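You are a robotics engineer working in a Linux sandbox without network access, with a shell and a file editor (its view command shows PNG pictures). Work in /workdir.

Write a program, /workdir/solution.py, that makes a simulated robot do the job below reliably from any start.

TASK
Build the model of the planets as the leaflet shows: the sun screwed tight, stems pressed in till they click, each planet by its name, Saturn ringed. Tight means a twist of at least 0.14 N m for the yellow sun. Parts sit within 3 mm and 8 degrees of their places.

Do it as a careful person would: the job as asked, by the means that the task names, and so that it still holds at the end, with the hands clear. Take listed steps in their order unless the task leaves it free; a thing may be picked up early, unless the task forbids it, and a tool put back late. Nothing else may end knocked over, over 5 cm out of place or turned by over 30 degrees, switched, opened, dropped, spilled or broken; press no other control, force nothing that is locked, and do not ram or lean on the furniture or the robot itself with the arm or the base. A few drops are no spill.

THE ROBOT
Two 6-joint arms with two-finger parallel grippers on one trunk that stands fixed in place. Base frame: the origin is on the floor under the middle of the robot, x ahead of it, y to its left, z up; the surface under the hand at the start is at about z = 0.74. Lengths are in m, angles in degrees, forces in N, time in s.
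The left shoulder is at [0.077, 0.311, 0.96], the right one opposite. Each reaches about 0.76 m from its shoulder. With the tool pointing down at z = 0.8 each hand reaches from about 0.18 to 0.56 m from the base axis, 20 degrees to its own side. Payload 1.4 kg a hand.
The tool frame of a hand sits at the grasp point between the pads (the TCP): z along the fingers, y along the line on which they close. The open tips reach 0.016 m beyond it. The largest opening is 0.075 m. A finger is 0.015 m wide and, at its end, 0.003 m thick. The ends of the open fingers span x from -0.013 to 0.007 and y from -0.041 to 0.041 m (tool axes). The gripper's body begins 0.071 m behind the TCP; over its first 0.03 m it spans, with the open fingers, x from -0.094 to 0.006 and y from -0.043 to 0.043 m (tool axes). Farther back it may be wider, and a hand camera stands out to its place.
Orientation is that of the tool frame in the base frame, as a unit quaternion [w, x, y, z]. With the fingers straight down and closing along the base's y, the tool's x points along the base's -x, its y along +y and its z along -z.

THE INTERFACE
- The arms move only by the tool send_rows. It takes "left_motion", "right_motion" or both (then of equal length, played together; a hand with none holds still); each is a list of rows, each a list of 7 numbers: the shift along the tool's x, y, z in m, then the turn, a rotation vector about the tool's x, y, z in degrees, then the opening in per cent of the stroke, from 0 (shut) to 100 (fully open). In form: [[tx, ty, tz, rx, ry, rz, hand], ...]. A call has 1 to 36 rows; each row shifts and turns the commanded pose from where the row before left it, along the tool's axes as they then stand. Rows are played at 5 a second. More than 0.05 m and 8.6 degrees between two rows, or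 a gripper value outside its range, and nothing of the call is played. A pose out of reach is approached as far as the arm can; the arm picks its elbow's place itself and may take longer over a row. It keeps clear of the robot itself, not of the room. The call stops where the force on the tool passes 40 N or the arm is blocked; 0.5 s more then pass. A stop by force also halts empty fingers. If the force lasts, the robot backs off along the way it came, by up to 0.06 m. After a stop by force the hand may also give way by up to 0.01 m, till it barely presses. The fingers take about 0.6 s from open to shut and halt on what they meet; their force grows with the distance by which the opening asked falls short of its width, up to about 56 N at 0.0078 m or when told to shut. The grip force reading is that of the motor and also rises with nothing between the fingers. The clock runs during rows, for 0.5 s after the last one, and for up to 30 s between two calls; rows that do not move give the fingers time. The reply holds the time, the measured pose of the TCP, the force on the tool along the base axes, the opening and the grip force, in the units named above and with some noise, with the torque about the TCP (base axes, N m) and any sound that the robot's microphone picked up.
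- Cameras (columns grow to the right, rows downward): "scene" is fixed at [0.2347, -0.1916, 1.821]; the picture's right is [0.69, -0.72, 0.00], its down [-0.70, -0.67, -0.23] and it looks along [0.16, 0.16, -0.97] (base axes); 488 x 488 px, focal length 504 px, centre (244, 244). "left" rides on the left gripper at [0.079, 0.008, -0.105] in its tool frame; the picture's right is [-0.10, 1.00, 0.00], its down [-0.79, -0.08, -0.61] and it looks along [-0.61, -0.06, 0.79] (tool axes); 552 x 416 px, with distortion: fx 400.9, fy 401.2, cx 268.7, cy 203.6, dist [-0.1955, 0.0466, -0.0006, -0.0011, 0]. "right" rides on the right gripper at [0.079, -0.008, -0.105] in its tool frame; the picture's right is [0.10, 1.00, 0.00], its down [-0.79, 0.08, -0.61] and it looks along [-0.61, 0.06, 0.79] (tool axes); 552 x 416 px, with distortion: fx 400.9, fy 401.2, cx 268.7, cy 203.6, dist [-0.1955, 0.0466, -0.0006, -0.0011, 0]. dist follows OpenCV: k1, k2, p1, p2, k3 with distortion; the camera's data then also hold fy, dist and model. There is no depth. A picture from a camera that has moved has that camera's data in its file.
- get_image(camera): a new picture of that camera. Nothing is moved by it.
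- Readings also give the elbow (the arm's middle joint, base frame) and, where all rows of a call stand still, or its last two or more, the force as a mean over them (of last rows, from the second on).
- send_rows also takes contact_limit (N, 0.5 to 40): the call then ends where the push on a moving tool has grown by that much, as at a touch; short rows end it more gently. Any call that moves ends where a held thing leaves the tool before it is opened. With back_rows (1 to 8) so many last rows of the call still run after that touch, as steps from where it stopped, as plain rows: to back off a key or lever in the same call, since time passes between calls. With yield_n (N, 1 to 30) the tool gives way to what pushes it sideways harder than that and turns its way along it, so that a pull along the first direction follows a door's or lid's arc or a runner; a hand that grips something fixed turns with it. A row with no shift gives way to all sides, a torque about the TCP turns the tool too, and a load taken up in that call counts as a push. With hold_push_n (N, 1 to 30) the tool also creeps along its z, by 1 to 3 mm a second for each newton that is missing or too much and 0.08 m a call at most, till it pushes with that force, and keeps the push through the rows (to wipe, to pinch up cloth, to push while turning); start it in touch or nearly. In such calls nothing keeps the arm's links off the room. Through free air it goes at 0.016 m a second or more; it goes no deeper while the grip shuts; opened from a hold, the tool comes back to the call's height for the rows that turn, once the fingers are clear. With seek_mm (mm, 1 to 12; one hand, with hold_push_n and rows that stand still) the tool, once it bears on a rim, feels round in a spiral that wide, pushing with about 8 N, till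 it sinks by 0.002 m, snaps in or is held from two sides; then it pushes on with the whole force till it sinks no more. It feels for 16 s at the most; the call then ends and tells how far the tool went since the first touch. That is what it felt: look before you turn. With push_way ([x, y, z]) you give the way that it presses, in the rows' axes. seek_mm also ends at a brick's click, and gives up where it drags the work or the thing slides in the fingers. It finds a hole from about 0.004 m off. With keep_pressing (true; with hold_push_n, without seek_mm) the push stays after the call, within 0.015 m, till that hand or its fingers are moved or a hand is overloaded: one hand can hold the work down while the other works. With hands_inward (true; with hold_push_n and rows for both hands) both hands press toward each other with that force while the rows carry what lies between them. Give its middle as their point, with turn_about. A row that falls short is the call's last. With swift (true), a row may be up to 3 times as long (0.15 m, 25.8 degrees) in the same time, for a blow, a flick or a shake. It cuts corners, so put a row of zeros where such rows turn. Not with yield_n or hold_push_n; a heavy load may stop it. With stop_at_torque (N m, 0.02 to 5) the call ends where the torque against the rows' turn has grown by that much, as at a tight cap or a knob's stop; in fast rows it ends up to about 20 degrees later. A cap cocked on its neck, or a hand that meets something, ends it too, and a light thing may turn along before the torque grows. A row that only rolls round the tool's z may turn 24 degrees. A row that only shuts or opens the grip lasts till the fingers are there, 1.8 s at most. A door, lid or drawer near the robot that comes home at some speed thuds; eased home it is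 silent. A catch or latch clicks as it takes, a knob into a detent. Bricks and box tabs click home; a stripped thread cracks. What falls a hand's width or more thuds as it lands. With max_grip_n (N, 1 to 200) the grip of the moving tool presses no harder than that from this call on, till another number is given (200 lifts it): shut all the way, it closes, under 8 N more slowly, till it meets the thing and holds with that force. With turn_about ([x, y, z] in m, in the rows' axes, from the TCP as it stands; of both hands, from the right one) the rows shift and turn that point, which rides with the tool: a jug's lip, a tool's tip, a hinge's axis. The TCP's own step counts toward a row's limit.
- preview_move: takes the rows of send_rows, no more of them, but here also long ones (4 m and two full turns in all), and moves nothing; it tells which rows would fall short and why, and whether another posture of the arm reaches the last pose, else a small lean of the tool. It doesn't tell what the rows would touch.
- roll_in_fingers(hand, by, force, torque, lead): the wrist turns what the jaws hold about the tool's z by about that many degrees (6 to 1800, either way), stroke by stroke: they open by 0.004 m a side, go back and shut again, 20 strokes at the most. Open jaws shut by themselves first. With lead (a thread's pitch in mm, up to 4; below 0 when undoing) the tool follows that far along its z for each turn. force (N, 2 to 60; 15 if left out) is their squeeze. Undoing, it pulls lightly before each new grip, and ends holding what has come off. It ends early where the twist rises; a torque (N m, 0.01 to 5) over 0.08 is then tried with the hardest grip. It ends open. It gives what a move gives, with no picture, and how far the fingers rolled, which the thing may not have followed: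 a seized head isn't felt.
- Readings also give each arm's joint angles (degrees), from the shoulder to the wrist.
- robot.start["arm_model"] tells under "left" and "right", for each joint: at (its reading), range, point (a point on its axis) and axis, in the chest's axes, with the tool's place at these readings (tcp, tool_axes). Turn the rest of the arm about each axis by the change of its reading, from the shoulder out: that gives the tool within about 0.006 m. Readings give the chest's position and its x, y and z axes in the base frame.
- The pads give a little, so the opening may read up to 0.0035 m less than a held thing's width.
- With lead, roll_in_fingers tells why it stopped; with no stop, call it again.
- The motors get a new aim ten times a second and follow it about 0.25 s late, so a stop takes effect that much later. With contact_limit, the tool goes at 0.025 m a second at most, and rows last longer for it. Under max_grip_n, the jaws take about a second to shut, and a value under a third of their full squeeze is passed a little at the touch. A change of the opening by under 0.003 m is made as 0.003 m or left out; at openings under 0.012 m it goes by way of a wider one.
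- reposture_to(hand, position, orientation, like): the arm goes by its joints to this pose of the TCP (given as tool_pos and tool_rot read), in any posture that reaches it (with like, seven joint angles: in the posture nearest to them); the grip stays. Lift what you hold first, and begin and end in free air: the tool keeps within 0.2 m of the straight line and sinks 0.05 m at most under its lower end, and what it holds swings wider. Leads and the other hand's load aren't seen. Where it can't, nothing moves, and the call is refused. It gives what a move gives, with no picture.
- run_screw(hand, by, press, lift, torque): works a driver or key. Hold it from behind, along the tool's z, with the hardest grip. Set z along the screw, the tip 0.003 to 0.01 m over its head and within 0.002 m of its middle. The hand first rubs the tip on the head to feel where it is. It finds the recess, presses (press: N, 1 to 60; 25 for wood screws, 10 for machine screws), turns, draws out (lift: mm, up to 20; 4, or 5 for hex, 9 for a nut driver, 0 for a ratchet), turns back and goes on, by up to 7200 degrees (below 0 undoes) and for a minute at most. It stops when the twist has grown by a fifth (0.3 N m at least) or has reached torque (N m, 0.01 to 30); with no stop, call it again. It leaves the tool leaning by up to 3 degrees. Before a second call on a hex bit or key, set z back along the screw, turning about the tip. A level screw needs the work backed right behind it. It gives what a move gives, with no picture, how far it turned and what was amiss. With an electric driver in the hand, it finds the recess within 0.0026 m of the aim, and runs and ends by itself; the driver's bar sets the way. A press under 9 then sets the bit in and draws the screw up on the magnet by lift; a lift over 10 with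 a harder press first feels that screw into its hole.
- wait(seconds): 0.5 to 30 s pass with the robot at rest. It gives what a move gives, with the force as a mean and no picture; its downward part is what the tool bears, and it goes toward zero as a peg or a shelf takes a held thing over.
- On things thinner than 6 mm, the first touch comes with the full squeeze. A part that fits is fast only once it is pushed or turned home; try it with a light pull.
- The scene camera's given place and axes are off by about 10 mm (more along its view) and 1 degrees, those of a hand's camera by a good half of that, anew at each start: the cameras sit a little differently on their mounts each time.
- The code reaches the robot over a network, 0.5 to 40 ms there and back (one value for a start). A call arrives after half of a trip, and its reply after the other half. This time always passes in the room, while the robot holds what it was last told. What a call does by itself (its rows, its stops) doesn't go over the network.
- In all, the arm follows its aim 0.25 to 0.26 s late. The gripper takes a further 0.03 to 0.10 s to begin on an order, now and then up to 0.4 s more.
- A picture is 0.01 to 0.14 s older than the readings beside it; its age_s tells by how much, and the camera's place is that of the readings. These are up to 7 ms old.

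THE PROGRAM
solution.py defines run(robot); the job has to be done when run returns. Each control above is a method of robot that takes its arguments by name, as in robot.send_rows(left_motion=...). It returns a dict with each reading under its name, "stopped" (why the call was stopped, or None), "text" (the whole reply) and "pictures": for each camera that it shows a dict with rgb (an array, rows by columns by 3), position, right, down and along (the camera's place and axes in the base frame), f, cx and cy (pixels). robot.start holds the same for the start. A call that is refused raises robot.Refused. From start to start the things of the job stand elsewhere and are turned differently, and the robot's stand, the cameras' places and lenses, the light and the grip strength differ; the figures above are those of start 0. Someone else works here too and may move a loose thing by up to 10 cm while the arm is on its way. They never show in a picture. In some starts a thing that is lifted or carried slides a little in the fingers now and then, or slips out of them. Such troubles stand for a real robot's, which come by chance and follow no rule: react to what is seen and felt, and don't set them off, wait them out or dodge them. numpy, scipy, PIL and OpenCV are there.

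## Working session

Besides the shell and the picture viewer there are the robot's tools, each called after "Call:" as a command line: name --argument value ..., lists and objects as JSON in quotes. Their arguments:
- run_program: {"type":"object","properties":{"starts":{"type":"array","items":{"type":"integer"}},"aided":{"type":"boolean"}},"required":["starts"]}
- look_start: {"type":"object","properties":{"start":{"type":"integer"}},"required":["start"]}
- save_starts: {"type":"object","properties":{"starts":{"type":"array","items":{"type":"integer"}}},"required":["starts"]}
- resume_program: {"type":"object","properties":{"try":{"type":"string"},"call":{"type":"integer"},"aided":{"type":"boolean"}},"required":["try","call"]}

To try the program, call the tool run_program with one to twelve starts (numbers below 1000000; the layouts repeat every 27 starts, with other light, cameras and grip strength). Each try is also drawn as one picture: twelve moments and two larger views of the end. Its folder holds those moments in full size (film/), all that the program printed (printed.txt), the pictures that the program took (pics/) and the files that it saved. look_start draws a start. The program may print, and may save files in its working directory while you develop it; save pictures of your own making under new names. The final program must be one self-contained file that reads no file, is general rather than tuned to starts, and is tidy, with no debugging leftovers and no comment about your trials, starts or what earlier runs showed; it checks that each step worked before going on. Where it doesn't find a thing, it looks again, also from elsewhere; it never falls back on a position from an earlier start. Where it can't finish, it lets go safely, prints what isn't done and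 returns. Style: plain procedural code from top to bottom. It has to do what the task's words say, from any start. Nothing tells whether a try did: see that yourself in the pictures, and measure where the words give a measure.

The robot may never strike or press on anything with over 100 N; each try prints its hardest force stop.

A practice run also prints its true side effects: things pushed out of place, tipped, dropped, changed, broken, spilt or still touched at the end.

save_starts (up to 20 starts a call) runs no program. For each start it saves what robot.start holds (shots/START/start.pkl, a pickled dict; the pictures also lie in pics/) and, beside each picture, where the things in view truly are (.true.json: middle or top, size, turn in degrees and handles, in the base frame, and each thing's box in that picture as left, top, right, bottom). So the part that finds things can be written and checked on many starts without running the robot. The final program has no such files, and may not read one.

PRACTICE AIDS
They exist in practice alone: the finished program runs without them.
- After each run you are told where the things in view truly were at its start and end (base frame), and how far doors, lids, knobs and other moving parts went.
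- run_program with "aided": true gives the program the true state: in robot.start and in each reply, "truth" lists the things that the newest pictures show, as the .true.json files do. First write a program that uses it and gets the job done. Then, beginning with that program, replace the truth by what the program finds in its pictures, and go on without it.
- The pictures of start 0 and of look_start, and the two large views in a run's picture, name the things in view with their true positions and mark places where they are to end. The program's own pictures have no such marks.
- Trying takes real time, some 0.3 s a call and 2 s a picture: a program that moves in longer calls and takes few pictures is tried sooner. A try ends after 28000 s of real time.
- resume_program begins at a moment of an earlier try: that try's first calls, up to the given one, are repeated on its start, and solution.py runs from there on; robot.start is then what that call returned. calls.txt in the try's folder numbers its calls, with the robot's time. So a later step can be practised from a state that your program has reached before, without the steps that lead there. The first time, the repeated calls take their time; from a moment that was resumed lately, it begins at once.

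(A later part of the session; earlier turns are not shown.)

```bash
cd /workdir/dev; cat m3_parts.py
```

```text
# ------------------------------------------------------------------- the hand

def loft(levels, spacing):
    """Points on a solid with these rectangular sections (z, x from, x to, y from, y to)."""
    levels, points = np.array(levels), []
    for z in np.arange(levels[0, 0], levels[-1, 0] - 1e-6, -spacing):
        x0, x1, y0, y1 = [np.interp(-z, -levels[:, 0], column) for column in levels.T[1:]]
        x, y = np.meshgrid(np.linspace(x0, x1, 2 + int((x1 - x0) / spacing)),
                           np.linspace(y0, y1, 2 + int((y1 - y0) / spacing)))
        skin = (x == x0) | (x == x1) | (y == y0) | (y == y1) | (z == levels[0, 0])
        points.append(np.c_[x[skin], y[skin], np.full(skin.sum(), z)])
    return np.vstack(points)


FINGER = loft([(0.016, -0.010, 0.005, 0, 0.003), (0.0, -0.027, 0.006, 0, 0.007),
               (-0.06, -0.094, 0.006, 0, 0.027), (-0.072, -0.094, 0.006, 0, 0.03)], 0.004)
BODY = loft([(-0.064, -0.094, 0.006, -0.06, 0.06), (-0.101, -0.094, 0.006, -0.06, 0.06),
             (-0.19, -0.08, 0.0, -0.035, 0.035)], 0.008)
CAMERA = loft([(-0.099, 0.081, 0.097, -0.03, 0.03), (-0.109, 0.069, 0.107, -0.03, 0.03),
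               (-0.129, 0.0, 0.107, -0.03, 0.03), (-0.139, 0.0, 0.097, -0.03, 0.03)], 0.005)


def fingers(gap):
    return [(FINGER + [0, gap / 2, 0]) * [1, side, 1] for side in (-1, 1)]


def unhidden(view, depth=1.0, others=()):
    """Where in the picture neither the hand nor these parts hide what lies this far from the camera."""
    mask = np.ones(view.bright.shape, np.uint8)
    solids = [place(view.tool, solid) for solid in fingers(view.gap) + [BODY[BODY[:, 2] > -0.102]]]
    for points in solids + [place(part.frame, part.shape.skin) for part in others]:
        local = place(inverse(view.camera), points)
        near = (local[:, 2] > 0.01) & (norm(local) < depth) & (norm(local[:, :2]) < 1.4 * local[:, 2])
        if near.any():
            hull = cv2.convexHull(np.int32(project(view, points[near]).round()))
            cv2.fillConvexPoly(mask, hull, 0)
            cv2.polylines(mask, [hull], True, 0, 7)
    return mask


# ------------------------------------------------------------------ the parts

def inside(shape, points):
    radius, z = norm(points[..., :2]), points[..., 2]
    result = (norm(points) < shape.ball) & (z > shape.bottom)
    for low, high, outer in shape.tubes:
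        result |= (z > low) & (z < high) & (radius < outer) & (radius >= shape.bore)
    return result


def shape_of(tubes=(), ball=0.0, bottom=None, bore=0.0):
    """A body of revolution: tubes (z from, z to, radius), and a ball with a flat bottom."""
    shape = SimpleNamespace(
        ball=ball, tubes=tubes, bore=bore,
        bottom=min(tube[0] for tube in tubes) if bottom is None else bottom,
        top=max([ball] + [tube[1] for tube in tubes]),
        radius=max([ball] + [tube[2] for tube in tubes]))
    rings = [(ball * np.cos(angle), max(ball * np.sin(angle), shape.bottom))
             for angle in np.arange(-1.5, 1.58, 0.002 / ball)] if ball else []
    for low, high, outer in tubes:
        rings += [(outer, z) for z in np.arange(low, high, 0.002)]
        rings += [(radius, high) for radius in np.arange(outer, bore, -0.002)]
    shape.skin = np.vstack([radius * level(np.linspace(0, 360, 4 + int(abs(radius) * 3200))) + z * UP
                            for radius, z in rings])
    return shape


def stem_shape(body):
    return shape_of([(-0.010, 0, 0.003), (0, body, 0.006), (body, body + 0.008, 0.0025)])


SHAPES = {name: shape_of([(-0.002, 0, 0.021)] if name == 'Saturn' else [], radius, -depth)
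          for name, (radius, depth, _) in BALLS.items()}
SHAPES.update({kind: stem_shape(body) for kind, body in STEM_BODY.items()})
SHAPES.update({
    'ring': shape_of([(-0.002, 0.002, 0.029)], bore=0.0185),
    'post': shape_of([(0, 0.002, 0.014), (0.008, POST_SHOULDER, 0.007), (POST_SHOULDER, 0.041, 0.0025)]),
    'hole': shape_of([(0, 0, HOLE_RIM)], bore=0.00315),
    'rack hole': shape_of([(0, 0, 0.0035)]),
})


def spread_of(turn, shift):
    """The covariance of a pose with these spreads of its turn and its shift."""
    return np.diag(np.r_[np.broadcast_to(turn, 3), np.broadcast_to(shift, 3)] ** 2)


def new_part(kind, frame, turn=0.01, shift=0.003, state='loose'):
    """A thing with its pose and the doubt about it. It is loose, racked, held or placed."""
    return SimpleNamespace(kind=kind, shape=SHAPES[kind], frame=frame, doubt=spread_of(turn, shift),
                           state=state, seen_from=None)


def changed(part, **changes):
    return SimpleNamespace(**dict(vars(part), **changes))


def tint_of(kind):
    return BALLS[kind][2] if kind in BALLS else TINTS[kind]


def middle_of(part):
    return place(part.frame, STEM_BODY.get(part.kind, 0) / 2 * UP)


def gleams(part):
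    """Whether this is a silver stem on its side. It mirrors the table then, and shows
    only the band that mirrors the room above."""
    return part.kind == 'short' and part.state == 'loose' and 45 < lean_of(part.frame) < 135


def silver(view):
    """From 0 to 1: where the picture has the tint of that band, which lies between the wood's and the tray's."""
    cool = (view.tints - S.cast[view.hand]) @ np.float32([-1, 1])
    tray = np.median(np.r_[cool[tinted(view, TINTS['tray']) & (unhidden(view) > 0)], np.full(2000, 0.49)])
    likeness = np.clip(np.minimum(cool / 0.3, (tray - cool) / 0.09), 0, 1)
    return cv2.morphologyEx(np.float32(likeness), cv2.MORPH_OPEN, np.ones((3, 3)))


def outward_signs(view, points, outward, normals):
    return np.sign(((project(view, points + 0.001 * outward) - project(view, points)) * normals).sum(-1))


def contours(shape, eye, count, sky=None):
    """Points, tangents and outward directions of a shape's contours and rims, as seen from
    each `eye` in its own frame, hidden ones included; or those of the band that mirrors `sky`."""
    facing = np.degrees(np.arctan2(eye[..., 1], eye[..., 0]))[..., None]
    around, lines = (np.arange(count) + 0.5) * 360 / count, []
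    if shape.ball:
        toward, across = unit(eye)[..., None, :], level(facing + 90)
        sine = shape.ball / norm(eye)[..., None, None]
        cos, sin = level(around)[:, :1], level(around)[:, 1:2]
        upward = np.cross(toward, across)
        outward = toward * sine + np.sqrt(1 - sine ** 2) * (across * cos + upward * sin)
        lines.append((shape.ball * outward, upward * cos - across * sin, outward))
    for low, high, outer in shape.tubes:
        steps = np.arange(low + 0.0015, high - 0.001, 0.05 / count)[:, None]
        if sky is None:
            middle, half = facing, np.degrees(np.arccos(np.minimum(outer / norm(eye[..., :2]), 1)))[..., None]
            angles = facing + around[::2 if outer < 0.0031 else 1]
        else:
            middle, half = facing + wrap(bearing(sky) - facing) / 2, 48
            angles = middle + np.linspace(-36, 36, count // 4)
        for z in sorted({low, high}):
            outward = level(angles) if sky is None else np.sign(2 * z - low - high) * UP + 0 * level(angles)
            edge = 0.7 * outer if outer < 0.0031 and z in (shape.bottom, shape.top) else outer
            lines.append((edge * level(angles) + z * UP, level(angles + 90), outward))
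            if shape.bore:
                lines.append((shape.bore * level(angles) + z * UP, level(angles + 90), -outward))
        for side in (-1, 1):
            outward = level(middle + side * half) + 0 * steps
            lines.append((outer * outward + steps * UP, UP + 0 * outward,
                          outward if sky is None else level(middle + side * (half + 70)) + 0 * steps))
    return [np.concatenate(column, -2) for column in zip(*lines)]


def seen_contours(view, part):
    """Those of a part's contours that nothing hides, and their share of all that face the camera."""
    shape, eye = part.shape, place(inverse(part.frame), view.camera[:3, 3])
    sky = part.frame[2, :3] if gleams(part) else None
    points, tangents, outward = contours(shape, eye, 48 if shape.radius > 0.007 else 24, sky)
    steps = np.arange(0.0005, 0.06, 0.0005)[:, None]
    starts, rays = (points + 0.0002 * outward)[:, None], unit(eye - points)[:, None] * steps
    sunk = part.kind in STEM_BODY and part.state in ('racked', 'placed')
    shown = ~inside(shape, starts + rays).any(1) & (points[:, 2] >= (0 if sunk else shape.bottom) - 1e-6)
    if part.kind in ('ring', 'Saturn'):
        shown &= ~inside(shape, starts - rays).any(1)
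    pixels = project(view, place(part.frame, points))
    others = [other for other in S.parts if norm(middle_of(other) - middle_of(part)) > 0.005]
    clear = in_picture(view, pixels) & (sample(unhidden(view, norm(eye) - 0.004, others), pixels) > 0)
    return [line[shown & clear] for line in (points, tangents, outward)], clear[shown].mean()


def fit_part(view, part, reaches):
    """The part as this view shows it, with the share of its contours that is in sight
    and the share of those that lie on edges."""
    (points, tangents, outward), in_sight = seen_contours(view, part)
    fit = changed(part, in_sight=in_sight, quality=0.0)
    if len(points) < 12:
        return fit
    root = np.linalg.cholesky(part.doubt + 1e-12 * np.eye(6))
    image = silver(view) if gleams(part) else view.root

    def moved(x):
        change = root @ x[:6]
        turn = change[:3] if part.shape.tubes else 0 * UP  # A ball's outline doesn't tell its lean.
        return pose(rot(turn) @ part.frame[:3, :3], part.frame[:3, 3] + change[3:])

    def outline(x):
        frame = moved(x)
        return place(frame, points + 0.0002 * x[6] * outward), tangents @ frame[:3, :3].T

    def detect(x, pixels, normals, reach):
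        values, offsets = profiles(image, pixels, normals, reach)
        step = ndimage.gaussian_filter1d(values, 1.6, axis=1, order=1)
        if gleams(part):
            signs = outward_signs(view, place(part.frame, points), outward @ part.frame[:3, :3].T, normals)
            return best_peaks(-step * signs[:, None], True, offsets, reach, 0.035)
        square = crossing(view, pixels[:, None] + normals[:, None] * offsets[:, None], normals[:, None])
        return best_peaks(norm(step), square > 0.15, offsets, reach, 0.07)

    blur = 0.0005 * view.focal[0] / norm(part.frame[:3, 3] - view.camera[:3, 3]) if gleams(part) else 0
    x, covariance, agrees = fit_outline(view, outline, detect, np.ones(7), [reach + blur for reach in reaches], blur)
    fit.frame, fit.doubt = moved(x), root @ covariance[:6, :6] @ root.T
    fit.quality = agrees.mean() * (norm(x[:6]) < 5)
    if gleams(part):
        sides = np.where(tangents[:, 2] > 0, np.sign(np.cross(points, part.frame[2, :3])[:, 2]), 2 * outward[:, 2])
        fit.quality = (fit.quality * min(agrees[sides == side].mean() for side in set(sides))) ** 0.5
    return fit


def tint_share(view, ball):
    """How much of the ball's side that faces the camera has its tint."""
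    eye = place(inverse(ball.frame), view.camera[:3, 3])
    pixels = project(view, place(ball.frame, ball.shape.skin[unit(ball.shape.skin) @ unit(eye) > 0.6]))
    clear = in_picture(view, pixels) & (sample(unhidden(view, norm(eye) - 0.004), pixels) > 0)
    return sample(np.float32(tinted(view, tint_of(ball.kind))), pixels)[clear].sum() / max(clear.sum(), 1)


def refit(view, part, doubt):
    """The part as this view shows it, within this doubt about its pose; None if it isn't shown there."""
    guess = changed(part, doubt=doubt)
    pixels = np.sqrt(np.trace(doubt[3:, 3:]) / 3) * view.focal[0] / norm(part.frame[:3, 3] - view.camera[:3, 3])
    fits = [fit_part(view, guess, [reach for reach in (24, 16, 11, 7, 5) if reach < widest] + [4, 3, 2])
            for widest in (2 * pixels, 4 * pixels + 6)]
    fit = max(fits, key=lambda fit: fit.quality)
    fit = max(fit, fit_part(view, changed(guess, frame=fit.frame), (3, 2)), key=lambda fit: fit.quality)
    part.quality, part.in_sight = fit.quality, fit.in_sight
    least = 0.6 if not part.shape.tubes else 0.5 if part.state == 'loose' else 0.4
    if fit.quality < least or fit.in_sight < 0.25:
        return None
    if part.kind in BALLS and tint_share(view, fit) < (0.15 if part.kind == 'Earth' else 0.4):
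        return None
    return fit


def track(view, part):
    """Bring a part's pose up to date from this view; False if the view doesn't show it there."""
    doubts = [part.doubt]
    if part.seen_from is not None and part.state != 'held':
        way = inverse(part.seen_from) @ view.camera
        drift = 0.0003 + 0.01 * norm(way[:3, 3]) + 0.002 * norm(rotvec(way))
        doubts = [part.doubt + spread_of(2 * drift, drift), part.doubt + spread_of(0.02, drift + 0.002)]
    fit = next(filter(None, (refit(view, part, doubt) for doubt in doubts)), None)
    if fit is not None:
        part.frame, part.doubt, part.seen_from = fit.frame, fit.doubt, view.camera
    return fit is not None


def edge_scores(view, part, middles):
    """For the part at each of these places, how well its contours follow edges in the picture."""
    axes, origins = part.frame[:3, :3], middles + part.frame[:3, 3] - middle_of(part)
    points, tangents, outward = contours(part.shape, (view.camera[:3, 3] - origins) @ axes,
                                         20 if part.shape.radius > 0.007 else 8, axes[2] if gleams(part) else None)
    points = origins[:, None] + points @ axes.T
    pixels, normals = outline_pixels(view, points, tangents @ axes.T)
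    if gleams(part):
        image, step = silver(view), 3 * normals * outward_signs(view, points, outward @ axes.T, normals)[..., None]
        scores = sample(image, pixels - step) - sample(image, pixels + step)
    else:
        scores = crossing(view, pixels, normals)
    return (scores * in_picture(view, pixels) * sample(unhidden(view), pixels)).mean(1)


def spot(view, kind):
    """A loose part of this kind that the view shows and that isn't one of the known parts, or None."""
    shape, eye, lying = SHAPES[kind], view.camera[:3, 3], kind in STEM_BODY
    free = unhidden(view, 1.0, S.parts)
    likely = cv2.blur(np.float32(tinted(view, tint_of(kind))), (7, 7)) > 0.5
    if kind in ('ring', 'Earth'):
        likely = cv2.dilate(np.uint8(likely), np.ones((round(2500 * shape.radius),) * 2)) > 0
    if kind == 'short':
        likely = cv2.blur(silver(view), (7, 7)) > 0.6
    pixels = 3.0 * np.argwhere((likely & (free > 0))[::3, ::3])[:, ::-1]
    if not len(pixels):
        return None
    rays, rest = rays_of(view, pixels), shape.radius if lying else -shape.bottom
    floor = np.full(len(rays), TRAY_FLOOR)
    for _ in range(2):
        middles = eye + rays * ((floor + rest - eye[2]) / np.minimum(rays[:, 2], -0.05))[:, None]
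        floor = floor_at(middles)
    middles = middles[(middles[:, 0] > 0.15) & (middles[:, 0] < 0.7) & (norm(middles - eye) < 0.42)]
    guesses = []
    for axis in level(np.arange(0, 180, 12)) if lying else [UP]:
        if len(middles):
            scores = edge_scores(view, new_part(kind, axis_pose(0 * UP, axis)), middles)
            guesses += [(scores[index], middles[index], axis) for index in np.argsort(-scores)[:60]]
    fits, tried = [], []
    for score, middle, axis in sorted(guesses, key=lambda guess: -guess[0]):
        if score > 0.15 and len(tried) < 4 and all(norm(middle - other) > 0.008 for other in tried):
            tried.append(middle)
            for way in (axis, -axis) if lying else (axis,):
                part = new_part(kind, axis_pose(middle - STEM_BODY.get(kind, 0) / 2 * way, way),
                                0.1 if lying else 0.01, (0.004, 0.004, 0.003))
                if track(view, part) and part.in_sight > 0.7 and part.quality > (0.55 if lying or shape.tubes else 0.75):
                    fits.append(part)
    return max(fits, key=lambda part: part.quality, default=None)
```

```bash
cd /workdir/dev; cat m4_table.py
```

```text
# ------------------------------------------------------------------ the table

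CELL = 0.002
GRID = np.stack(np.meshgrid(np.arange(0.1, 0.8, CELL), np.arange(-0.66, 0.7, CELL), 0, indexing='ij'), -1)[:, :, 0]
SLAB_FRONT, SLAB_TOP, CLUTTER_TOP = 0.17, 0.855, 0.79


def cells_of(points):
    index = np.round((points[..., :2] - GRID[0, 0, :2]) / CELL).astype(int)
    return tuple(np.moveaxis(np.clip(index, 0, np.array(GRID.shape[:2]) - 1), -1, 0))


def disc(radius):
    size = 2 * round(radius / CELL) + 1
    return cv2.getStructuringElement(cv2.MORPH_ELLIPSE, (size, size))


def beyond(frame, half, points=GRID):
    """How far these points lie outside a flat rectangle."""
    return (np.abs(place(inverse(frame), points)[..., :2]) - half).max(-1)


def chart(view):
    """Enter in the table's map where this view shows bare wood, and where a tray or the board."""
    wood = tinted(view, TINTS['wood'])
    flat = wood | tinted(view, TINTS['tray']) | (view.blue > 0.2) & (view.rgb[..., 1] < 0.75 * view.rgb[..., 2])
    for known, image, height in ((S.bare, wood, TABLE), (S.low, flat, TRAY_RIM)):
        points = GRID + height * UP
        near = norm(points - view.camera[:3, 3]) < 0.5
        pixels = project(view, points[near])
        known[near] |= in_picture(view, pixels) & (sample(np.uint8(image) * unhidden(view, 1.0, S.parts), pixels) > 0)


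def floor_at(points):
    """The height on which a part would rest at these places."""
    height = np.where(cv2.blur(np.float32(S.bare), (35, 35))[cells_of(points)] > 0.4, TABLE, TRAY_FLOOR)
    if S.tray is not None:
        out = beyond(S.tray, TRAY_HALF, points)
        height = np.select([out < 0, out < 0.03], [TRAY_FLOOR, TABLE], height)
    return np.where(beyond(S.board, BOARD_HALF, points) < 0, BOARD_TOP, height)


def ground():
    """The heights of the table and of what stands on it, but for the board and the parts."""
    S.bare |= beyond(flattened(S.board), BOARD_HALF) < 0.01
    for part in S.parts:
        if part.state == 'loose' and floor_at(middle_of(part)) == TABLE:
            spots = np.zeros(S.bare.shape, np.uint8)
            spots[cells_of(place(part.frame, part.shape.skin))] = 1
            S.bare |= cv2.dilate(spots, disc(0.012)) > 0
    covered = cv2.morphologyEx(np.uint8(~S.bare), cv2.MORPH_OPEN, disc(0.006))
    heights = np.float32(np.where(covered, TRAY_RIM, TABLE))
    heights[cv2.erode(covered, disc(0.01)) > 0] = TRAY_FLOOR
    heights[cv2.morphologyEx(np.uint8(~S.low & ~S.bare), cv2.MORPH_OPEN, disc(0.04)) > 0] = CLUTTER_TOP
    if S.tray is not None:
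        out, (x, y, _) = beyond(S.tray, TRAY_HALF), np.moveaxis(place(inverse(S.tray), GRID), -1, 0)
        heights[out < 0.015] = TABLE
        heights[out < 0] = TRAY_RIM
        heights[out < -0.005] = TRAY_FLOOR
        for row in RACKS.values():
            heights[(np.abs(y - row) < 0.01) & (x > RACK_HOLES[0] - 0.014) & (x < RACK_HOLES[-1] + 0.014)] = RACK_TOP
        cross = np.sort(np.abs([x - RING_SEAT[0], y - RING_SEAT[1]]), 0)
        heights[(cross[0] < 0.004) & (cross[1] < 0.035)] = 0.753
    heights[GRID[..., 0] < SLAB_FRONT] = SLAB_TOP
    return heights


def relief(without=()):
    """The heights of everything that stands on the table, but for these parts."""
    heights = ground()
    heights[beyond(flattened(S.board), BOARD_HALF) < 0] = BOARD_TOP
    for part in S.parts:
        if part.state != 'held' and not any(part is other for other in without):
            points = place(part.frame, part.shape.skin)
            np.maximum.at(heights, cells_of(points), points[:, 2])
    return heights


def rack_hole(kind, index):
    return axis_pose(place(S.tray, [RACK_HOLES[index], RACKS[kind], 0]), UP)


def tray_pattern(cell):
    """The tray of the stems from above: grey, but for the ring and the sun, with wood round it."""
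    steps = np.arange(-round(0.18 / cell), round(0.18 / cell) + 1) * cell
    points = np.stack(np.meshgrid(steps, steps), -1)
    out = (np.abs(points) - TRAY_HALF).max(-1)
    pattern = np.where(out < 0, 1, -1.0 * (out < 0.014))
    pattern[np.minimum(norm(points - RING_SEAT), norm(points - SUN_SEAT)) < 0.029] = -1
    return np.float32(pattern),


def match_tray(view, middle, reach, yaws, cell):
    image = (1.0 * tinted(view, TINTS['tray']) - tinted(view, TINTS['wood'])) * unhidden(view)
    return match_patterns(view, view.camera, [image], tray_pattern(cell), np.r_[middle[:2], TRAY_FLOOR],
                          reach, yaws, cell)


def still_needed(kind):
    """How many parts of this kind are neither built in nor known."""
    return (4 if kind in STEM_BODY else 1) - sum(part.kind == kind for part in S.parts)


def racked_stem(views, kind, seat, shift, leans):
    """The stem that these views show on this seat, with one of these leans, and how well they show it."""
    options = []
    for lean in leans:
        stems = [new_part(kind, axis_pose(seat, unit(UP + lean)), 0.01 + norm(lean) / 3, (shift, shift, 0.0015), 'racked')
                 for _ in views]
        worths = [track(view, stem) * stem.quality * stem.in_sight for view, stem in zip(views, stems)]
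        options.append((stems[np.argmax(worths)], sum(worths) * (max(worths) > 0.5)))
    return max(options, key=lambda option: option[1])


def read_rack(views, kind, shift):
    """Note the stems that the views show in this kind's rack. Returns the places of its holes, as far as seen."""
    places = {}
    for index in range(len(RACK_HOLES)):
        seat = rack_hole(kind, index)
        holes = [new_part('rack hole', seat, 0.01, (shift, shift, 0.0015)) for _ in views]
        holes = [hole for view, hole in zip(views, holes) if hole_is_empty(view, hole)]
        stem, worth = racked_stem(views, kind, seat[:3, 3], shift, [0 * UP])
        if not holes and not worth:
            stem, worth = racked_stem(views, kind, seat[:3, 3], 0.002, 0.3 * level(np.arange(0, 360, 45)))
        if worth > len(holes) and still_needed(kind) > 0:
            S.parts.append(stem)
            places[index] = stem.frame[:3, 3]
        elif holes:
            places[index] = holes[0].frame[:3, 3]
    return places


def hole_is_empty(view, hole):
    """Whether the view shows this hole of a rack as a round dark spot, whose pose it then has."""
    points = hole.frame[:3, 3] + 0.001 * np.moveaxis(np.mgrid[-8:9, -8:9, :1], 0, -1)[:, :, 0]
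    patch = cv2.blur(sample(view.bright, project(view, points)), (5, 5))
    dark = changed(hole, frame=axis_pose(points.reshape(-1, 3)[patch.argmin()], UP))
    if patch.min() > 0.6 * np.median(patch) or not track(view, dark) or dark.quality < 0.8:
        return False
    vars(hole).update(vars(dark))
    return True


def survey_views(hand, places):
    """Views of these places on the table, as far as they are in reach."""
    for x, y, roll in places:
        target = np.array([x, y, TRAY_FLOOR])
        yield from views_of(hand, target, [(roll, 0 if x < 0.55 else 10, 0.29)])


def find_tray(views):
    """Find the tray of the stems in these views, then look at it closely for the stems in its racks."""
    matches = [match_tray(view, np.array([0.5, 0.3]), 0.24, np.arange(0, 360, 6), 0.006) for view in views]
    for _, x, y, yaw in sorted(matches, reverse=True)[:3]:
        close = list(survey_views('left', [(x - 0.025, y, roll) for roll in (-35, 0, 35)]))
        _, x, y, yaw = max(match_tray(view, np.array([x, y]), 0.04, yaw + np.arange(-8, 8.1), 0.002)
                           for view in close)
        S.tray = flat_pose(x, y, yaw, RACK_TOP)
        places = read_rack(close, 'long', 0.004)
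        if len(places) > 2:
            found = np.array(list(places.values()))
            yaw = bearing(found[-1] - found[0])
            seats = np.array([[RACK_HOLES[index], RACKS['long'], 0] for index in places])
            S.tray = flat_pose(*(found - seats @ rot(np.radians(yaw) * UP).T).mean(0)[:2], yaw, RACK_TOP)
            read_rack(close, 'short', 0.002)
            return close
        S.parts = [part for part in S.parts if part.state != 'racked']
    raise Failed('the tray of the stems was not found')


def survey(hand):
    """Views of this hand's half of the table."""
    places = [(0.28, 0.1), (0.28, 0.27), (0.3, 0.44), (0.45, 0.46), (0.45, 0.31), (0.44, 0.15),
              (0.58, 0.14), (0.6, 0.29), (0.58, 0.44)]
    return survey_views(hand, [(x, SIDE[hand] * y, 0) for x, y in places])


def adopt(views, kind):
    """Add to the known parts the loose one of this kind that these views show best."""
    part = max(filter(None, (spot(view, kind) for view in views)), key=lambda part: part.quality, default=None)
    if part is not None:
        part.doubt = part.doubt + spread_of(0, 0.002)
        S.parts.append(part)
    return part


def forget(part):
    S.parts = [other for other in S.parts if other is not part]
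    S.last_seen[part.kind] = middle_of(part)


def search(kind):
    """Look for a loose part round the place where it was, or where its like are, then all over the table."""
    planets = [middle_of(part) for part in S.parts if part.kind in HOLES and part.state == 'loose']
    near = S.last_seen.get(kind, np.mean(planets, 0) if planets and kind in HOLES else S.tray[:3, 3])
    hands = sorted(HANDS, key=lambda hand: norm((near - shoulder(hand))[:2]))
    around = [(*near[:2], roll) for roll in (0, 40, -40)]
    around += [(*(near + 0.11 * level(angle))[:2], 0) for angle in (180, 90, 0, 270)]
    for hand, views in ((hands[0], survey_views(hands[0], around)), (hands[0], survey(hands[0])),
                        (hands[1], survey(hands[1]))):
        use(hand)
        S.opening[hand] = STROKE
        for view in views:
            part = adopt([view], kind)
            chart(view)
            if part is not None:
                return part
    raise Failed(f'the {kind} part was not found')
```

```bash
cd /workdir/dev; cat m5_grip.py
```

```text
# ------------------------------------------------------------ choosing a pose

PAD_MIDDLE = -0.003
STEEPEST = 54
HULL = np.vstack([BODY, CAMERA])


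def room_maps(*without):
    """The relief, widened by three margins."""
    heights = relief(without)
    return [cv2.dilate(heights, disc(margin)) for margin in (0.002, 0.008, 0.016)]


def height_over(heights, points):
    return (points[:, 2] - heights[cells_of(points)]).min()


def clearances(tool, gaps, maps):
    """How far the hand could sink from this pose, with narrow margins and with wide ones."""
    tips, hull = place(tool, np.vstack([finger for gap in gaps for finger in fingers(gap)])), place(tool, HULL)
    return [min(height_over(maps[wide], tips), height_over(maps[wide + 1], hull) - 0.003) for wide in (0, 1)]


def best_pose(hand, tools, gaps, maps, target, liked_tilt=14):
    """The cost and the pose of the best of these tool poses that is in reach and touches nothing."""
    options = []
    for tool in tools:
        room = min(joint_room(hand, tool), joint_room(hand, shifted(tool, 0.03 * UP)))
        if room < -8:
            continue
        narrow, wide = clearances(tool, gaps, maps)
        sight = np.linspace(place(tool, [0.079, 0, -0.105]), target, 40)[:-6]
        if narrow > 0:
            roll = wrap(heading_of(tool) - radial(hand, tool[:3, 3]))
            options.append((0.15 * abs(roll) + 12 * (wide < 0) + 12 * (height_over(maps[1], sight) < 0)
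                            + 0.4 * abs(tilt_of(tool) - liked_tilt) + 0.5 * max(25 - room, 0), tool))
    for cost, tool in sorted(options, key=lambda option: option[0]):
        if reachable(hand, tool, 4) and reachable(hand, shifted(tool, 0.03 * UP), 2):
            return cost, tool
    return np.inf, None


def close_views(hand, point, headings):
    """Views of a point along each of these headings that is in reach, from as near as there is room."""
    maps = room_maps()
    for heading in headings:
        for distance in (0.16, 0.2, 0.25):
            tools = [viewpoint(point, heading, tilt, distance) for tilt in range(0, 41, 10)]
            tools = [tool for tool in tools if clearances(tool, [STROKE], maps)[1] > 0.008]
            tool = best_pose(hand, tools, [STROKE], maps, point, liked_tilt=0)[1]
            if tool is not None:
                travel(hand, tool)
                yield look(hand)
                break


def all_round(hand, point, tilt, held):
    return [tool_pose(point, radial(hand, point) + roll, tilt, held) for roll in range(-110, 111, 10)]


def grip_of(part, tilt):
    """The height on the part at which the fingers take it, and that point in the tool frame."""
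    if part.kind in STEM_BODY:
        return STEM_BODY[part.kind] - 0.009, np.array([PAD_MIDDLE, 0, 0.009])
    sink = 0.009 if part.kind == 'ring' else min(-part.shape.bottom - 0.0015, 0.013)
    beyond_middle = (sink - 0.008 * np.sin(np.radians(abs(tilt)))) / np.cos(np.radians(tilt))
    return 0.0, np.array([PAD_MIDDLE, 0, 0.016 - np.clip(beyond_middle, 0.003, 0.010)])


def gaps_for(part):
    """The fingers' gap when they hold this part, and when they pass it."""
    return 2 * part.shape.radius, min(2 * part.shape.radius + 0.014, STROKE)


def plan_transfer(part, seat, without=()):
    """The hand and the pose with which to take a standing part so that it can be set on `seat`.
    If the part leans, the fingers are to straighten it."""
    take_maps, set_maps = room_maps(part), room_maps(part, *without)
    for hand in sorted(HANDS, key=lambda hand: norm((part.frame[:3, 3] - shoulder(hand))[:2])):
        plans = []
        for tilt in range(0, 46, 5):
            height, held = grip_of(part, tilt)
            here, there = place(part.frame, height * UP), seat + height * UP
            tools = [tool for tool in all_round(hand, here, tilt, held)
                     if abs(part.frame[:3, 2] @ level(heading_of(tool))) < 0.12]
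            cost, tool = best_pose(hand, tools, gaps_for(part), take_maps, here)
            if tool is not None:
                cost += best_pose(hand, all_round(hand, there, tilt, held), gaps_for(part), set_maps, seat)[0]
                plans.append((cost, tool))
        cost, tool = min(plans, key=lambda plan: plan[0], default=(np.inf, None))
        if cost < np.inf:
            return hand, tool
    raise Failed(f'no hand can bring the {part.kind} part to its place')


# --------------------------------------------------------- taking and holding

def carry(hand):
    """Move the held part's pose along with the tool."""
    part, tool = S.held[hand], tool_now(hand)
    way = tool @ inverse(part.carrier)
    turn = np.kron(np.eye(2), way[:3, :3])
    part.frame, part.doubt, part.carrier = way @ part.frame, turn @ part.doubt @ turn.T, tool
    return part


def play_in_fingers(hand, turn, shift):
    """The covariance of a slip: turns about the tool's axes and shifts along them."""
    axes = np.kron(np.eye(2), tool_now(hand)[:3, :3])
    return axes @ spread_of(turn, shift) @ axes.T


def check_hold(hand):
    part = carry(hand)
    if gap_now(hand) < 2 * part.shape.radius - 0.009:
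        raise Failed(f'the {part.kind} part slipped out of the fingers')
    return part


def watch(hand):
    """A new view, from which the held part's pose in the fingers is brought up to date."""
    view, part = look(hand), check_hold(hand)
    slip = play_in_fingers(hand, (0.01, 0.1, 0.01), (0.001, 0.0003, 0.001)) + spread_of(0, (0, 0, 0.004))
    fit, slid = [refit(view, part, part.doubt + play) for play in (play_in_fingers(hand, 0.001, 0.0001), slip)]
    if fit is None or slid is not None and slid.quality > fit.quality + 0.12:
        fit = slid
    if fit is not None:
        part.frame, part.doubt = fit.frame, fit.doubt
    return view


def relax(hand):
    """Take back the push that the command has built up."""
    follow(hand, [reading(hand)], 0.01, rest=1)


def come_to(hand, part, tool, opening, heights):
    """Bring the open fingers down to `tool`, which is kept in its place on the part as
    views on the way show it. Returns the pose that they came to."""
    offset, seen = tool[:3, 3] - middle_of(part), 0
    S.opening[hand] = opening
    travel(hand, shifted(tool, heights[0] * UP))
    for height in heights[1:] + (0,):
        seen += track(look(hand), part)
        if not seen:
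            raise Failed(f'the {part.kind} part is not where it was')
        tool = pose(tool[:3, :3], middle_of(part) + offset)
        if not move(hand, shifted(tool, height * UP), 0.008):
            raise Failed(f'the hand was stopped on its way to the {part.kind} part')
        settle(hand, shifted(tool, height * UP), 0.001 if height == 0 else 0.002, 3)
    return tool


def take(hand, part, tool, gaps, force):
    """Come down on the part and shut the fingers on it. As their motion shakes the arm,
    it is put right once more when they are nearly there."""
    tool = come_to(hand, part, shifted(tool, -0.0015 * UP), gaps[1], (0.05, 0.02))
    grip(hand, gaps[0] + 0.005)
    settle(hand, tool, 0.0007, 4)
    grip(hand, 0, force)
    send(hand, [np.zeros(6)] * 2)
    if abs(gap_now(hand) + 0.001 - gaps[0]) > 0.004:
        raise Failed(f'the {part.kind} part was missed')
    part.state, part.carrier, part.tilt, S.held[hand] = 'held', tool_now(hand), tilt_of(tool), part
    across = part.carrier[:3, 1]
    if part.kind in STEM_BODY and gaps[0] < 0.013:
        part.frame = turned(part.frame, (across @ part.frame[:3, 2]) * np.cross(across, part.frame[:3, 2]), middle_of(part))
    part.frame = shifted(part.frame, across * (across @ (part.carrier[:3, 3] - middle_of(part))))
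    part.doubt = part.doubt + play_in_fingers(hand, 0.01, (0.0003, 0.0005, 0.0003))
    rise(hand, 0.04)


def let_go(hand):
    """Open the fingers just clear of the part."""
    part = carry(hand)
    part.state, part.seen_from, S.held[hand] = 'loose', None, None
    part.doubt = part.doubt + spread_of(0.02, 0.001)
    grip(hand, gap_now(hand) + 0.015)
    return part


def rise(hand, height):
    """Go straight up, as far as the reach allows."""
    tool = tool_now(hand)
    while height > 0.01 and not reachable(hand, shifted(tool, height * UP), 0.5):
        height -= 0.005
    return move(hand, shifted(tool, height * UP), 0.008)


# -------------------------------------------------------------------- fitting

# Places round a seat at which a part is tried: millimetres, and degrees from the camera's line of sight.
TRIES = [(0, 0), (0, 0), (1.5, 0), (1.5, 180), (1.5, 90), (1.5, 270), (3, 0), (3, 180),
         (2.7, 45), (2.7, 135), (2.7, 225), (2.7, 315), (4.5, 0), (4.5, 180)]


def tool_over(hand, point, heading=None):
    """The tool pose that holds its part at this point, as upright as the camera's room allows."""
    part, tool = carry(hand), tool_now(hand)
    tool = axis_pose(point, UP) @ inverse(axis_pose(part.frame[:3, 3], part.frame[:3, 2])) @ tool
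    tool = turned(tool, np.radians(max(tilt_of(tool) - STEEPEST, 0)) * tool[:3, 1], point)
    if heading is not None:
        tool = turned(tool, np.radians(heading - heading_of(tool)) * UP, point)
    return tool


def locate(view, target):
    """Bring the pose of the thing that is to take the held part up to date from this view."""
    seen = target.state == 'placed' and see_board(view)
    if seen:
        pin(target, target.spot)
    return track(view, target) or seen


def bring(hand, target, seat_height):
    """Carry the held part high over its seat on `target`, see that this is still there, and come nearer."""
    for _ in range(3):
        part, seat = check_hold(hand), target.frame[:3, 3] + seat_height * UP
        tools = [tool_over(hand, seat, radial(hand, seat) + roll) for roll in range(-110, 111, 10)]
        tool = best_pose(hand, tools, gaps_for(part), room_maps(target), seat + part.shape.bottom * UP)[1]
        if tool is None:
            break
        height = max(TRAVEL_HEIGHT, relief().max() + tool[2, 3] - seat[2] - part.shape.bottom + 0.03)
        if target.state == 'placed':
            lookout = viewpoint(target.frame[:3, 3], heading_of(tool), 0, 0.3)
            travel(hand, raised(hand, lookout, height), height)
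            if not see_board(watch(hand)):
                find_board(hand)
            pin(target, target.spot)
        if norm(target.frame[:3, 3] + seat_height * UP - seat) < 0.008:
            return travel(hand, shifted(tool, 0.045 * UP), height)
    raise Failed(f'the {S.held[hand].kind} part cannot be brought to its place')


def foot_of(part):
    return place(part.frame, part.shape.bottom * UP)


def miss_of(hand, target, height):
    """The way from the held part's foot to the point at this height over the target."""
    return target.frame[:3, 3] + height * UP - foot_of(carry(hand))


def at_ease(hand):
    """The command under which the tool stays where it is and presses on nothing."""
    return shifted(S.ease, reading(hand)[:3, 3])


def sight(hand, target):
    """Measure the held part and its target in a new view; False if it doesn't show the target."""
    return locate(watch(hand), target)


def hover(hand, target, rim):
    """Bring the held part down, upright, till its foot is close over the rim of its seat."""
    seen = 0
    for height in (0.025, 0.011):
        seen += sight(hand, target)
        if not seen and height < 0.02:
            raise Failed(f'the place for the {S.held[hand].kind} part is not in sight')
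        tool = tool_over(hand, target.frame[:3, 3] + (rim + height - S.held[hand].shape.bottom) * UP)
        follow(hand, [read_pose(hand, tool) @ inverse(reading(hand)) @ S.command[hand]], 0.005, rest=1)


def steer(hand, target, rim, offset=0):
    """Lower the foot to the rim in short steps, each of which centres it better, and note
    by how much the command leads the tool in free air."""
    leads, close = [], 0
    for step in range(24):
        if step % 3 == 0:
            sight(hand, target)
        miss = miss_of(hand, target, rim) + offset
        close += miss[2] > -0.0025
        if not close or not leads:
            leads.append(S.command[hand][:3, 3] - reading(hand)[:3, 3])
        if miss[2] > -0.0003 or close > 5:
            break
        wide = norm(miss[:2]) > 0.0007 - 0.3 * miss[2]
        nudge(hand, np.r_[np.clip(0.6 * miss[:2], -0.003, 0.003), 0 if wide else -0.002])
    S.ease = pose(S.command[hand][:3, :3], np.mean(leads, 0))


def push(hand, base, force, sway=0.0):
    """From the command `base`, press the held part down with this force, and with
    a sideways force that circles and grows to `sway`."""
    foot = base[:3, 3] + foot_of(carry(hand)) - tool_now(hand)[:3, 3]
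    steps = np.arange(34 if sway else 1)
    sideways = np.interp(steps, [0, 1, 29, 33], [0, 0.3 * sway, sway, 0])[:, None] * level(36 * steps)
    return follow(hand, [pushing(hand, base, side - force * UP, foot) for side in sideways],
                  0.014 if sway else 0.006, rest=1)


def has_sunk(hand, target, rim, depth, offset):
    sight(hand, target)
    miss = miss_of(hand, target, rim)
    return miss[2] > depth and norm((miss + offset / 2)[:2]) < 0.002 + norm(offset) / 2


def insert(hand, target, rim, depth):
    """Bring the held part's foot to this depth under the rim of its seat, trying round the seat if need be."""
    S.heard = ''
    hover(hand, target, rim)
    heading = heading_of(tool_now(hand))
    for distance, angle in TRIES:
        offset = 0.001 * distance * level(heading + angle)
        steer(hand, target, rim, offset)
        base = at_ease(hand)
        if norm((miss_of(hand, target, rim) + offset)[:2]) < 0.002:
            for force, sway in ((4, 0), (5, 3)):
                push(hand, base, force, sway)
                if has_sunk(hand, target, rim, depth, offset):
                    return
        follow(hand, [at_ease(hand), shifted(base, 0.011 * UP)], 0.005, rest=1)
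    raise Failed(f'the {S.held[hand].kind} part did not go into its place')


def ease_off(hand):
    follow(hand, [at_ease(hand)], 0.006, rest=1)


def seat_part(hand, target, rim, depth, pushes):
    """Press the held part on into its seat, with one of these pushes after the other, till it is this deep."""
    for force, sway in pushes:
        push(hand, at_ease(hand), force, sway)
        sight(hand, target)
        if miss_of(hand, target, rim)[2] > depth:
            break
    deep = miss_of(hand, target, rim)[2] > depth - 0.001
    ease_off(hand)
    if not deep:
        raise Failed(f'the {S.held[hand].kind} part did not go all the way into its place')


def press_home(hand):
    """Press the held part down, harder and harder, till it clicks; False if it doesn't."""
    for force in (4, 5):
        push(hand, at_ease(hand), force)
    base, foot = at_ease(hand), foot_of(carry(hand))
    for force in range(8, 33, 3):
        if clicked() or not push(hand, base, force) or norm((foot_of(carry(hand)) - foot)[:2]) > 0.006:
            break
    follow(hand, [base], 0.006, rest=1)
    return clicked()


def clicked():
    return 'snap' in S.heard or 'click' in S.heard
```

```bash
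cd /workdir/dev; cat m6_drag.py m6_lying.py
```

```text
# ------------------------------------------------- drawing the board into reach

TRAIL = 0.24


def board_points(posts, yaws, points):
    """Where these points of the board lie for each place of its post and each yaw."""
    along, across = level(yaws)[..., None, :2], level(yaws + 90)[..., None, :2]
    return posts[..., None, :] + (points[:, :1] - POST[0]) * along + points[:, 1:2] * across


def awkwardness(posts, yaws):
    """How badly the holes and the post lie for the two hands."""
    spots = board_points(posts, yaws, np.array(list(HOLES.values()) + [POST[:2]]))
    left, right = [norm(spots - shoulder(hand)[:2]) for hand in HANDS]
    excess = np.concatenate([left[..., :-1] - 0.50, right[..., :-1] - 0.51, 3 * (left[..., -1:] - 0.45),
                             2 * (0.24 - spots[..., 0]), 0.24 - left, 0.24 - right], -1)
    return 100 * norm(np.maximum(excess, 0))


def plan_drag():
    """The next stroke of the best two-legged way for the post, behind which the board
    trails; None where no way is worth it."""
    heights = ground()
    for part in S.parts:
        if part.state != 'placed':
            heights[cells_of(place(part.frame, part.shape.skin))] = CLUTTER_TOP
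    free = np.float32(ndimage.distance_transform_edt(heights < TABLE + 0.002) * CELL)
    sides = np.linspace(-1, 1, 25)
    edge = BOARD_HALF * np.vstack([np.c_[sides, side + 0 * sides] for side in (-1, 1)]
                                  + [np.c_[side + 0 * sides, sides][::2] for side in (-1, 1)])
    post, yaw = place(S.board, POST)[:2], bearing(S.board[:3, 0])
    start_room = free[cells_of(board_points(post, np.array(yaw), edge))].min()
    random, mean, spread = np.random.default_rng(0), np.zeros((2, 2)), 0.12
    for _ in range(4):
        legs = mean + spread * random.normal(size=(1500, 2, 2))
        legs[0] = mean
        posts, yaws, cost = np.tile(post, (len(legs), 1)), np.full(len(legs), yaw), 8 * norm(legs).sum(1)
        for step in np.repeat(np.moveaxis(legs, 1, 0) / 12, 12, 0):
            yaws = yaws - np.degrees((step * level(yaws + 90)[:, :2]).sum(1) / TRAIL)
            posts = posts + step
            room = free[cells_of(board_points(posts, yaws, edge))].min(1)
            cost += 60 * np.maximum(min(start_room + 0.005, 0.02) - room, 0) + 20 * (room < min(start_room, 0.004))
        cost += awkwardness(posts, yaws)
        mean, spread = legs[cost.argmin()], spread / 2.5
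    if cost.min() > awkwardness(post, np.array(yaw)) - 2:
        return None
    stroke = mean[0] if norm(mean[0]) > 0.025 else mean.sum(0)
    return np.r_[stroke * min(1, 0.09 / norm(stroke)), 0]


def drag_post(stroke):
    """Take the post, or the sun that is screwed to it, and move it by this stroke."""
    post = S.placed['post']
    handle, height, ahead, gaps = ((S.placed['sun'], 0, 0.004, (0.054, 0.072)) if 'sun' in S.placed
                                   else (post, 0.019, 0.011, (0.014, 0.04)))
    point, held, maps = place(handle.frame, height * UP), [PAD_MIDDLE, 0, ahead], room_maps(post, handle)
    plans = []
    for hand in HANDS:
        for tilt in range(0, 56, 5):
            tools = [tool for tool in all_round(hand, point, tilt, held)[7:-7]
                     if joint_room(hand, shifted(tool, 1.2 * stroke)) > 5
                     and clearances(shifted(tool, stroke), gaps[:1], maps)[0] > 0]
            cost, tool = best_pose(hand, tools, gaps, maps, point)
            plans.append((cost + 8 * (hand != S.hand), hand, tool))
    _, hand, tool = min(plans, key=lambda plan: plan[0])
    if tool is None:
        raise Failed('the board lies out of reach')
    use(hand)
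    S.hand = hand
    come_to(hand, handle, tool, gaps[1], (0.04, 0.015))
    grip(hand, 0, 25)
    goal = tool_now(hand)[:3, 3] + stroke
    nudge(hand, stroke, 0.008)
    for _ in range(2):
        nudge(hand, np.clip(goal - tool_now(hand)[:3, 3], -0.025, 0.025), 0.008)
    relax(hand)
    moved = (tool_now(hand)[:3, 3] - goal + stroke) * [1, 1, 0]
    turn = -(moved @ S.board[:3, 1]) / TRAIL
    set_board(shifted(turned(S.board, turn * UP, point), moved))
    grip(hand, gaps[1])
    rise(hand, 0.04)
    S.opening[hand] = STROKE
    chart(find_board(hand))


def bring_board_near():
    for _ in range(8):
        stroke = None if 'loose sun' in S.placed else plan_drag()
        if stroke is None:
            return
        drag_post(stroke)


# --------------------------------------------------------------- a lying stem

SLANTS = (-35, -32)


def tip_hold(tilt):
    """The point of the tool that holds the axis of a lying stem, with the fingertips just off the floor."""
    return np.array([PAD_MIDDLE + 0.00012 * tilt, 0, 0.0108 + 0.00007 * abs(tilt)])


def slant_pick(hand, point, heading, maps):
    """The pose that takes a lying stem at this point of its axis, leaning toward its foot; or None."""
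    tools = [tool_pose(point, heading, tilt, tip_hold(tilt)) for tilt in SLANTS]
    return best_pose(hand, tools, (0.012, 0.026), maps, point, liked_tilt=SLANTS[0])[1]


def clear_spots(hand, near, maps):
    """Places on the bare table, the best first, where a stem that lies across the arm's way
    can be taken from both ends."""
    free = ndimage.distance_transform_edt(maps[0] < TABLE + 0.002) * CELL
    spots = [shoulder(hand) * [1, 1, 0] + reach * level(angle) + (TABLE + 0.006) * UP
             for reach in np.arange(0.22, 0.43, 0.02) for angle in range(-70, 71, 5)]
    for spot in sorted(spots, key=lambda spot: 0.1 * norm(spot - near) - min(free[cells_of(spot)], 0.08)):
        if free[cells_of(spot)] > 0.04 and all(
                slant_pick(hand, spot, radial(hand, spot) + side, maps) is not None for side in (-90, 90)):
            yield spot


def put_down(hand, rolls):
    """Set what the hand holds gently on a clear place of the table, leaning as it was taken."""
    part, now, maps = carry(hand), tool_now(hand), room_maps()
    middle = middle_of(part)
    leaning = turned(now, np.radians(tilt_of(now) - part.tilt) * now[:3, 1], middle)
    lowest = place(leaning, np.vstack([place(inverse(now) @ part.frame, part.shape.skin), FINGER]))[:, 2].min()
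    for spot, roll in ((spot, roll) for spot in clear_spots(hand, middle, maps) for roll in rolls):
        tool = turned(leaning, np.radians(radial(hand, spot) + roll - heading_of(leaning)) * UP, middle)
        tool = shifted(tool, np.r_[(spot - middle)[:2], TABLE + 0.0005 - lowest])
        if reachable(hand, tool, 4) and clearances(tool, gaps_for(part), maps)[0] > -0.002:
            travel(hand, shifted(tool, 0.015 * UP))
            move(hand, tool, 0.004)
            settle(hand, tool, 0.0015, 3)
            let_go(hand)
            return rise(hand, 0.03)
    raise Failed('there is no clear place on the table')


def lying_grips(hand, stem):
    """The poses and widths with which to take a stem where it lies, the best first: across its body,
    or by a rim across a pin, end to end, or with the fingertips over the rim."""
    middle, maps, plans = middle_of(stem), room_maps(stem), []
    half, length = STEM_BODY[stem.kind] / 2, stem.shape.top - stem.shape.bottom
    ways = [(0, 0.012, shift, 0) for shift in (0, -0.006, 0.006, -0.012, 0.012)]
    ways += [(90, length, shift, 0) for shift in (0, 0.003, 0.005, -0.005, -0.008) if length < STROKE - 0.01]
    ways += [(0, 0.0055, shift, 0) for shift in (half + 0.011, -half - 0.018)]
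    ways += [(0, 0.012, 0, lift) for lift in (0.003, 0.0055)]
    for rank, (turn, width, shift, lift) in enumerate(ways):
        headings = bearing(stem.frame[:3, 2]) + turn + np.array([0, 180])
        tools = [tool_pose(middle + shift * level(heading) + lift * UP, heading, tilt, tip_hold(tilt))
                 for heading in headings for tilt in range(-10, 31, 10) if abs(tilt * shift) < 0.13]
        cost, tool = best_pose(hand, tools, (width, width + 0.01), maps, middle, liked_tilt=0)
        if tool is not None:
            plans.append((cost + 5 * rank, tool, width))
    return [plan[1:] for plan in sorted(plans, key=lambda plan: plan[0])]


def lay_out(hand, stem):
    """Move a lying stem to a clear place, across the arm's way."""
    grips = lying_grips(hand, stem)
    if not grips:
        raise Failed('the loose stem cannot be taken where it lies')
    tool, width = grips[S.setbacks % min(len(grips), 3)]
    take(hand, stem, tool, (width, width + 0.01), 20)
    across = np.copysign(90, wrap(heading_of(tool) - radial(hand, tool[:3, 3])))
    put_down(hand, [0] if width > 0.012 else [across, -across])
    forget(stem)
    return search(stem.kind)


def examine(hand, stem):
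    """Measure a lying stem from its sides. True if its pins, of which the foot is the longer, can be told apart."""
    middle, axis = middle_of(stem), stem.frame[:3, 2]
    guesses = [new_part(stem.kind, axis_pose(middle - STEM_BODY[stem.kind] / 2 * way, way), 0.05, 0.003)
               for way in (axis, -axis)]
    S.opening[hand] = STROKE
    views = list(close_views(hand, middle, bearing(axis) + np.array([60, 90, 120, -120, -90, -60])))
    forget(stem)
    worths = [sum(track(view, guess) * guess.quality for view in views) for guess in guesses]
    if max(worths) == 0:
        raise Failed('the loose stem is not where it was')
    vars(stem).update(vars(guesses[np.argmax(worths)]))
    S.parts.append(stem)
    return min(worths) < 0.9 * max(worths)


def take_lying(hand, stem):
    """Take a lying stem with the fingers leaning far toward its foot."""
    for _ in range(3):
        if examine(hand, stem) and floor_at(middle_of(stem)) == TABLE and lean_of(stem.frame) < 93:
            point = place(stem.frame, (STEM_BODY[stem.kind] - 0.009) * UP)
            tool = slant_pick(hand, point, bearing(stem.frame[:3, 2]), room_maps(stem))
            if tool is not None:
                return take(hand, stem, tool, gaps_for(stem), 200)
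        stem = lay_out(hand, stem)
    raise Failed('the loose stem could not be taken')


def empty_rack_hole(hand, kind, tilt):
    """The empty hole of this kind's rack that has the most room for a hand that leans so."""
    maps, plans = room_maps(), []
    for index in range(len(RACK_HOLES)):
        point = rack_hole(kind, index)[:3, 3]
        if all(part.state == 'held' or norm((middle_of(part) - point)[:2]) > 0.015 for part in S.parts):
            tools = all_round(hand, point + (STEM_BODY[kind] - 0.009) * UP, tilt, tip_hold(SLANTS[0]))
            plans.append((best_pose(hand, tools, (0.012, 0.026), maps, point)[0] + 3 * index, index))
    cost, index = min(plans, default=(np.inf, None))
    if cost == np.inf:
        raise Failed('there is no free hole in the racks')
    return new_part('rack hole', rack_hole(kind, index), 0.01, 0.003)


def put_in_rack(hand, hole):
    bring(hand, hole, 0)
    insert(hand, hole, 0, 0.003)
    seat_part(hand, hole, 0, 0.009, [(5, 0), (5, 2), (5, 3), (7, 3)])
    stem = let_go(hand)
    rise(hand, 0.035)
    stem.frame, stem.doubt, stem.state = axis_pose(hole.frame[:3, 3], UP), spread_of(0.03, 0.002), 'racked'


def stand_up(stem):
    """Stand a lying stem in its rack, from where it can be taken like the others."""
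    hand = 'left'
    use(hand)
    hole = empty_rack_hole(hand, stem.kind, STEEPEST)
    views = close_views(hand, hole.frame[:3, 3], radial(hand, hole.frame[:3, 3]) + np.array([-45, 45, 0]))
    if not sum(hole_is_empty(view, hole) for view in views):
        raise Failed('the rack is not where it was')
    take_lying(hand, stem)
    put_in_rack(hand, hole)
```

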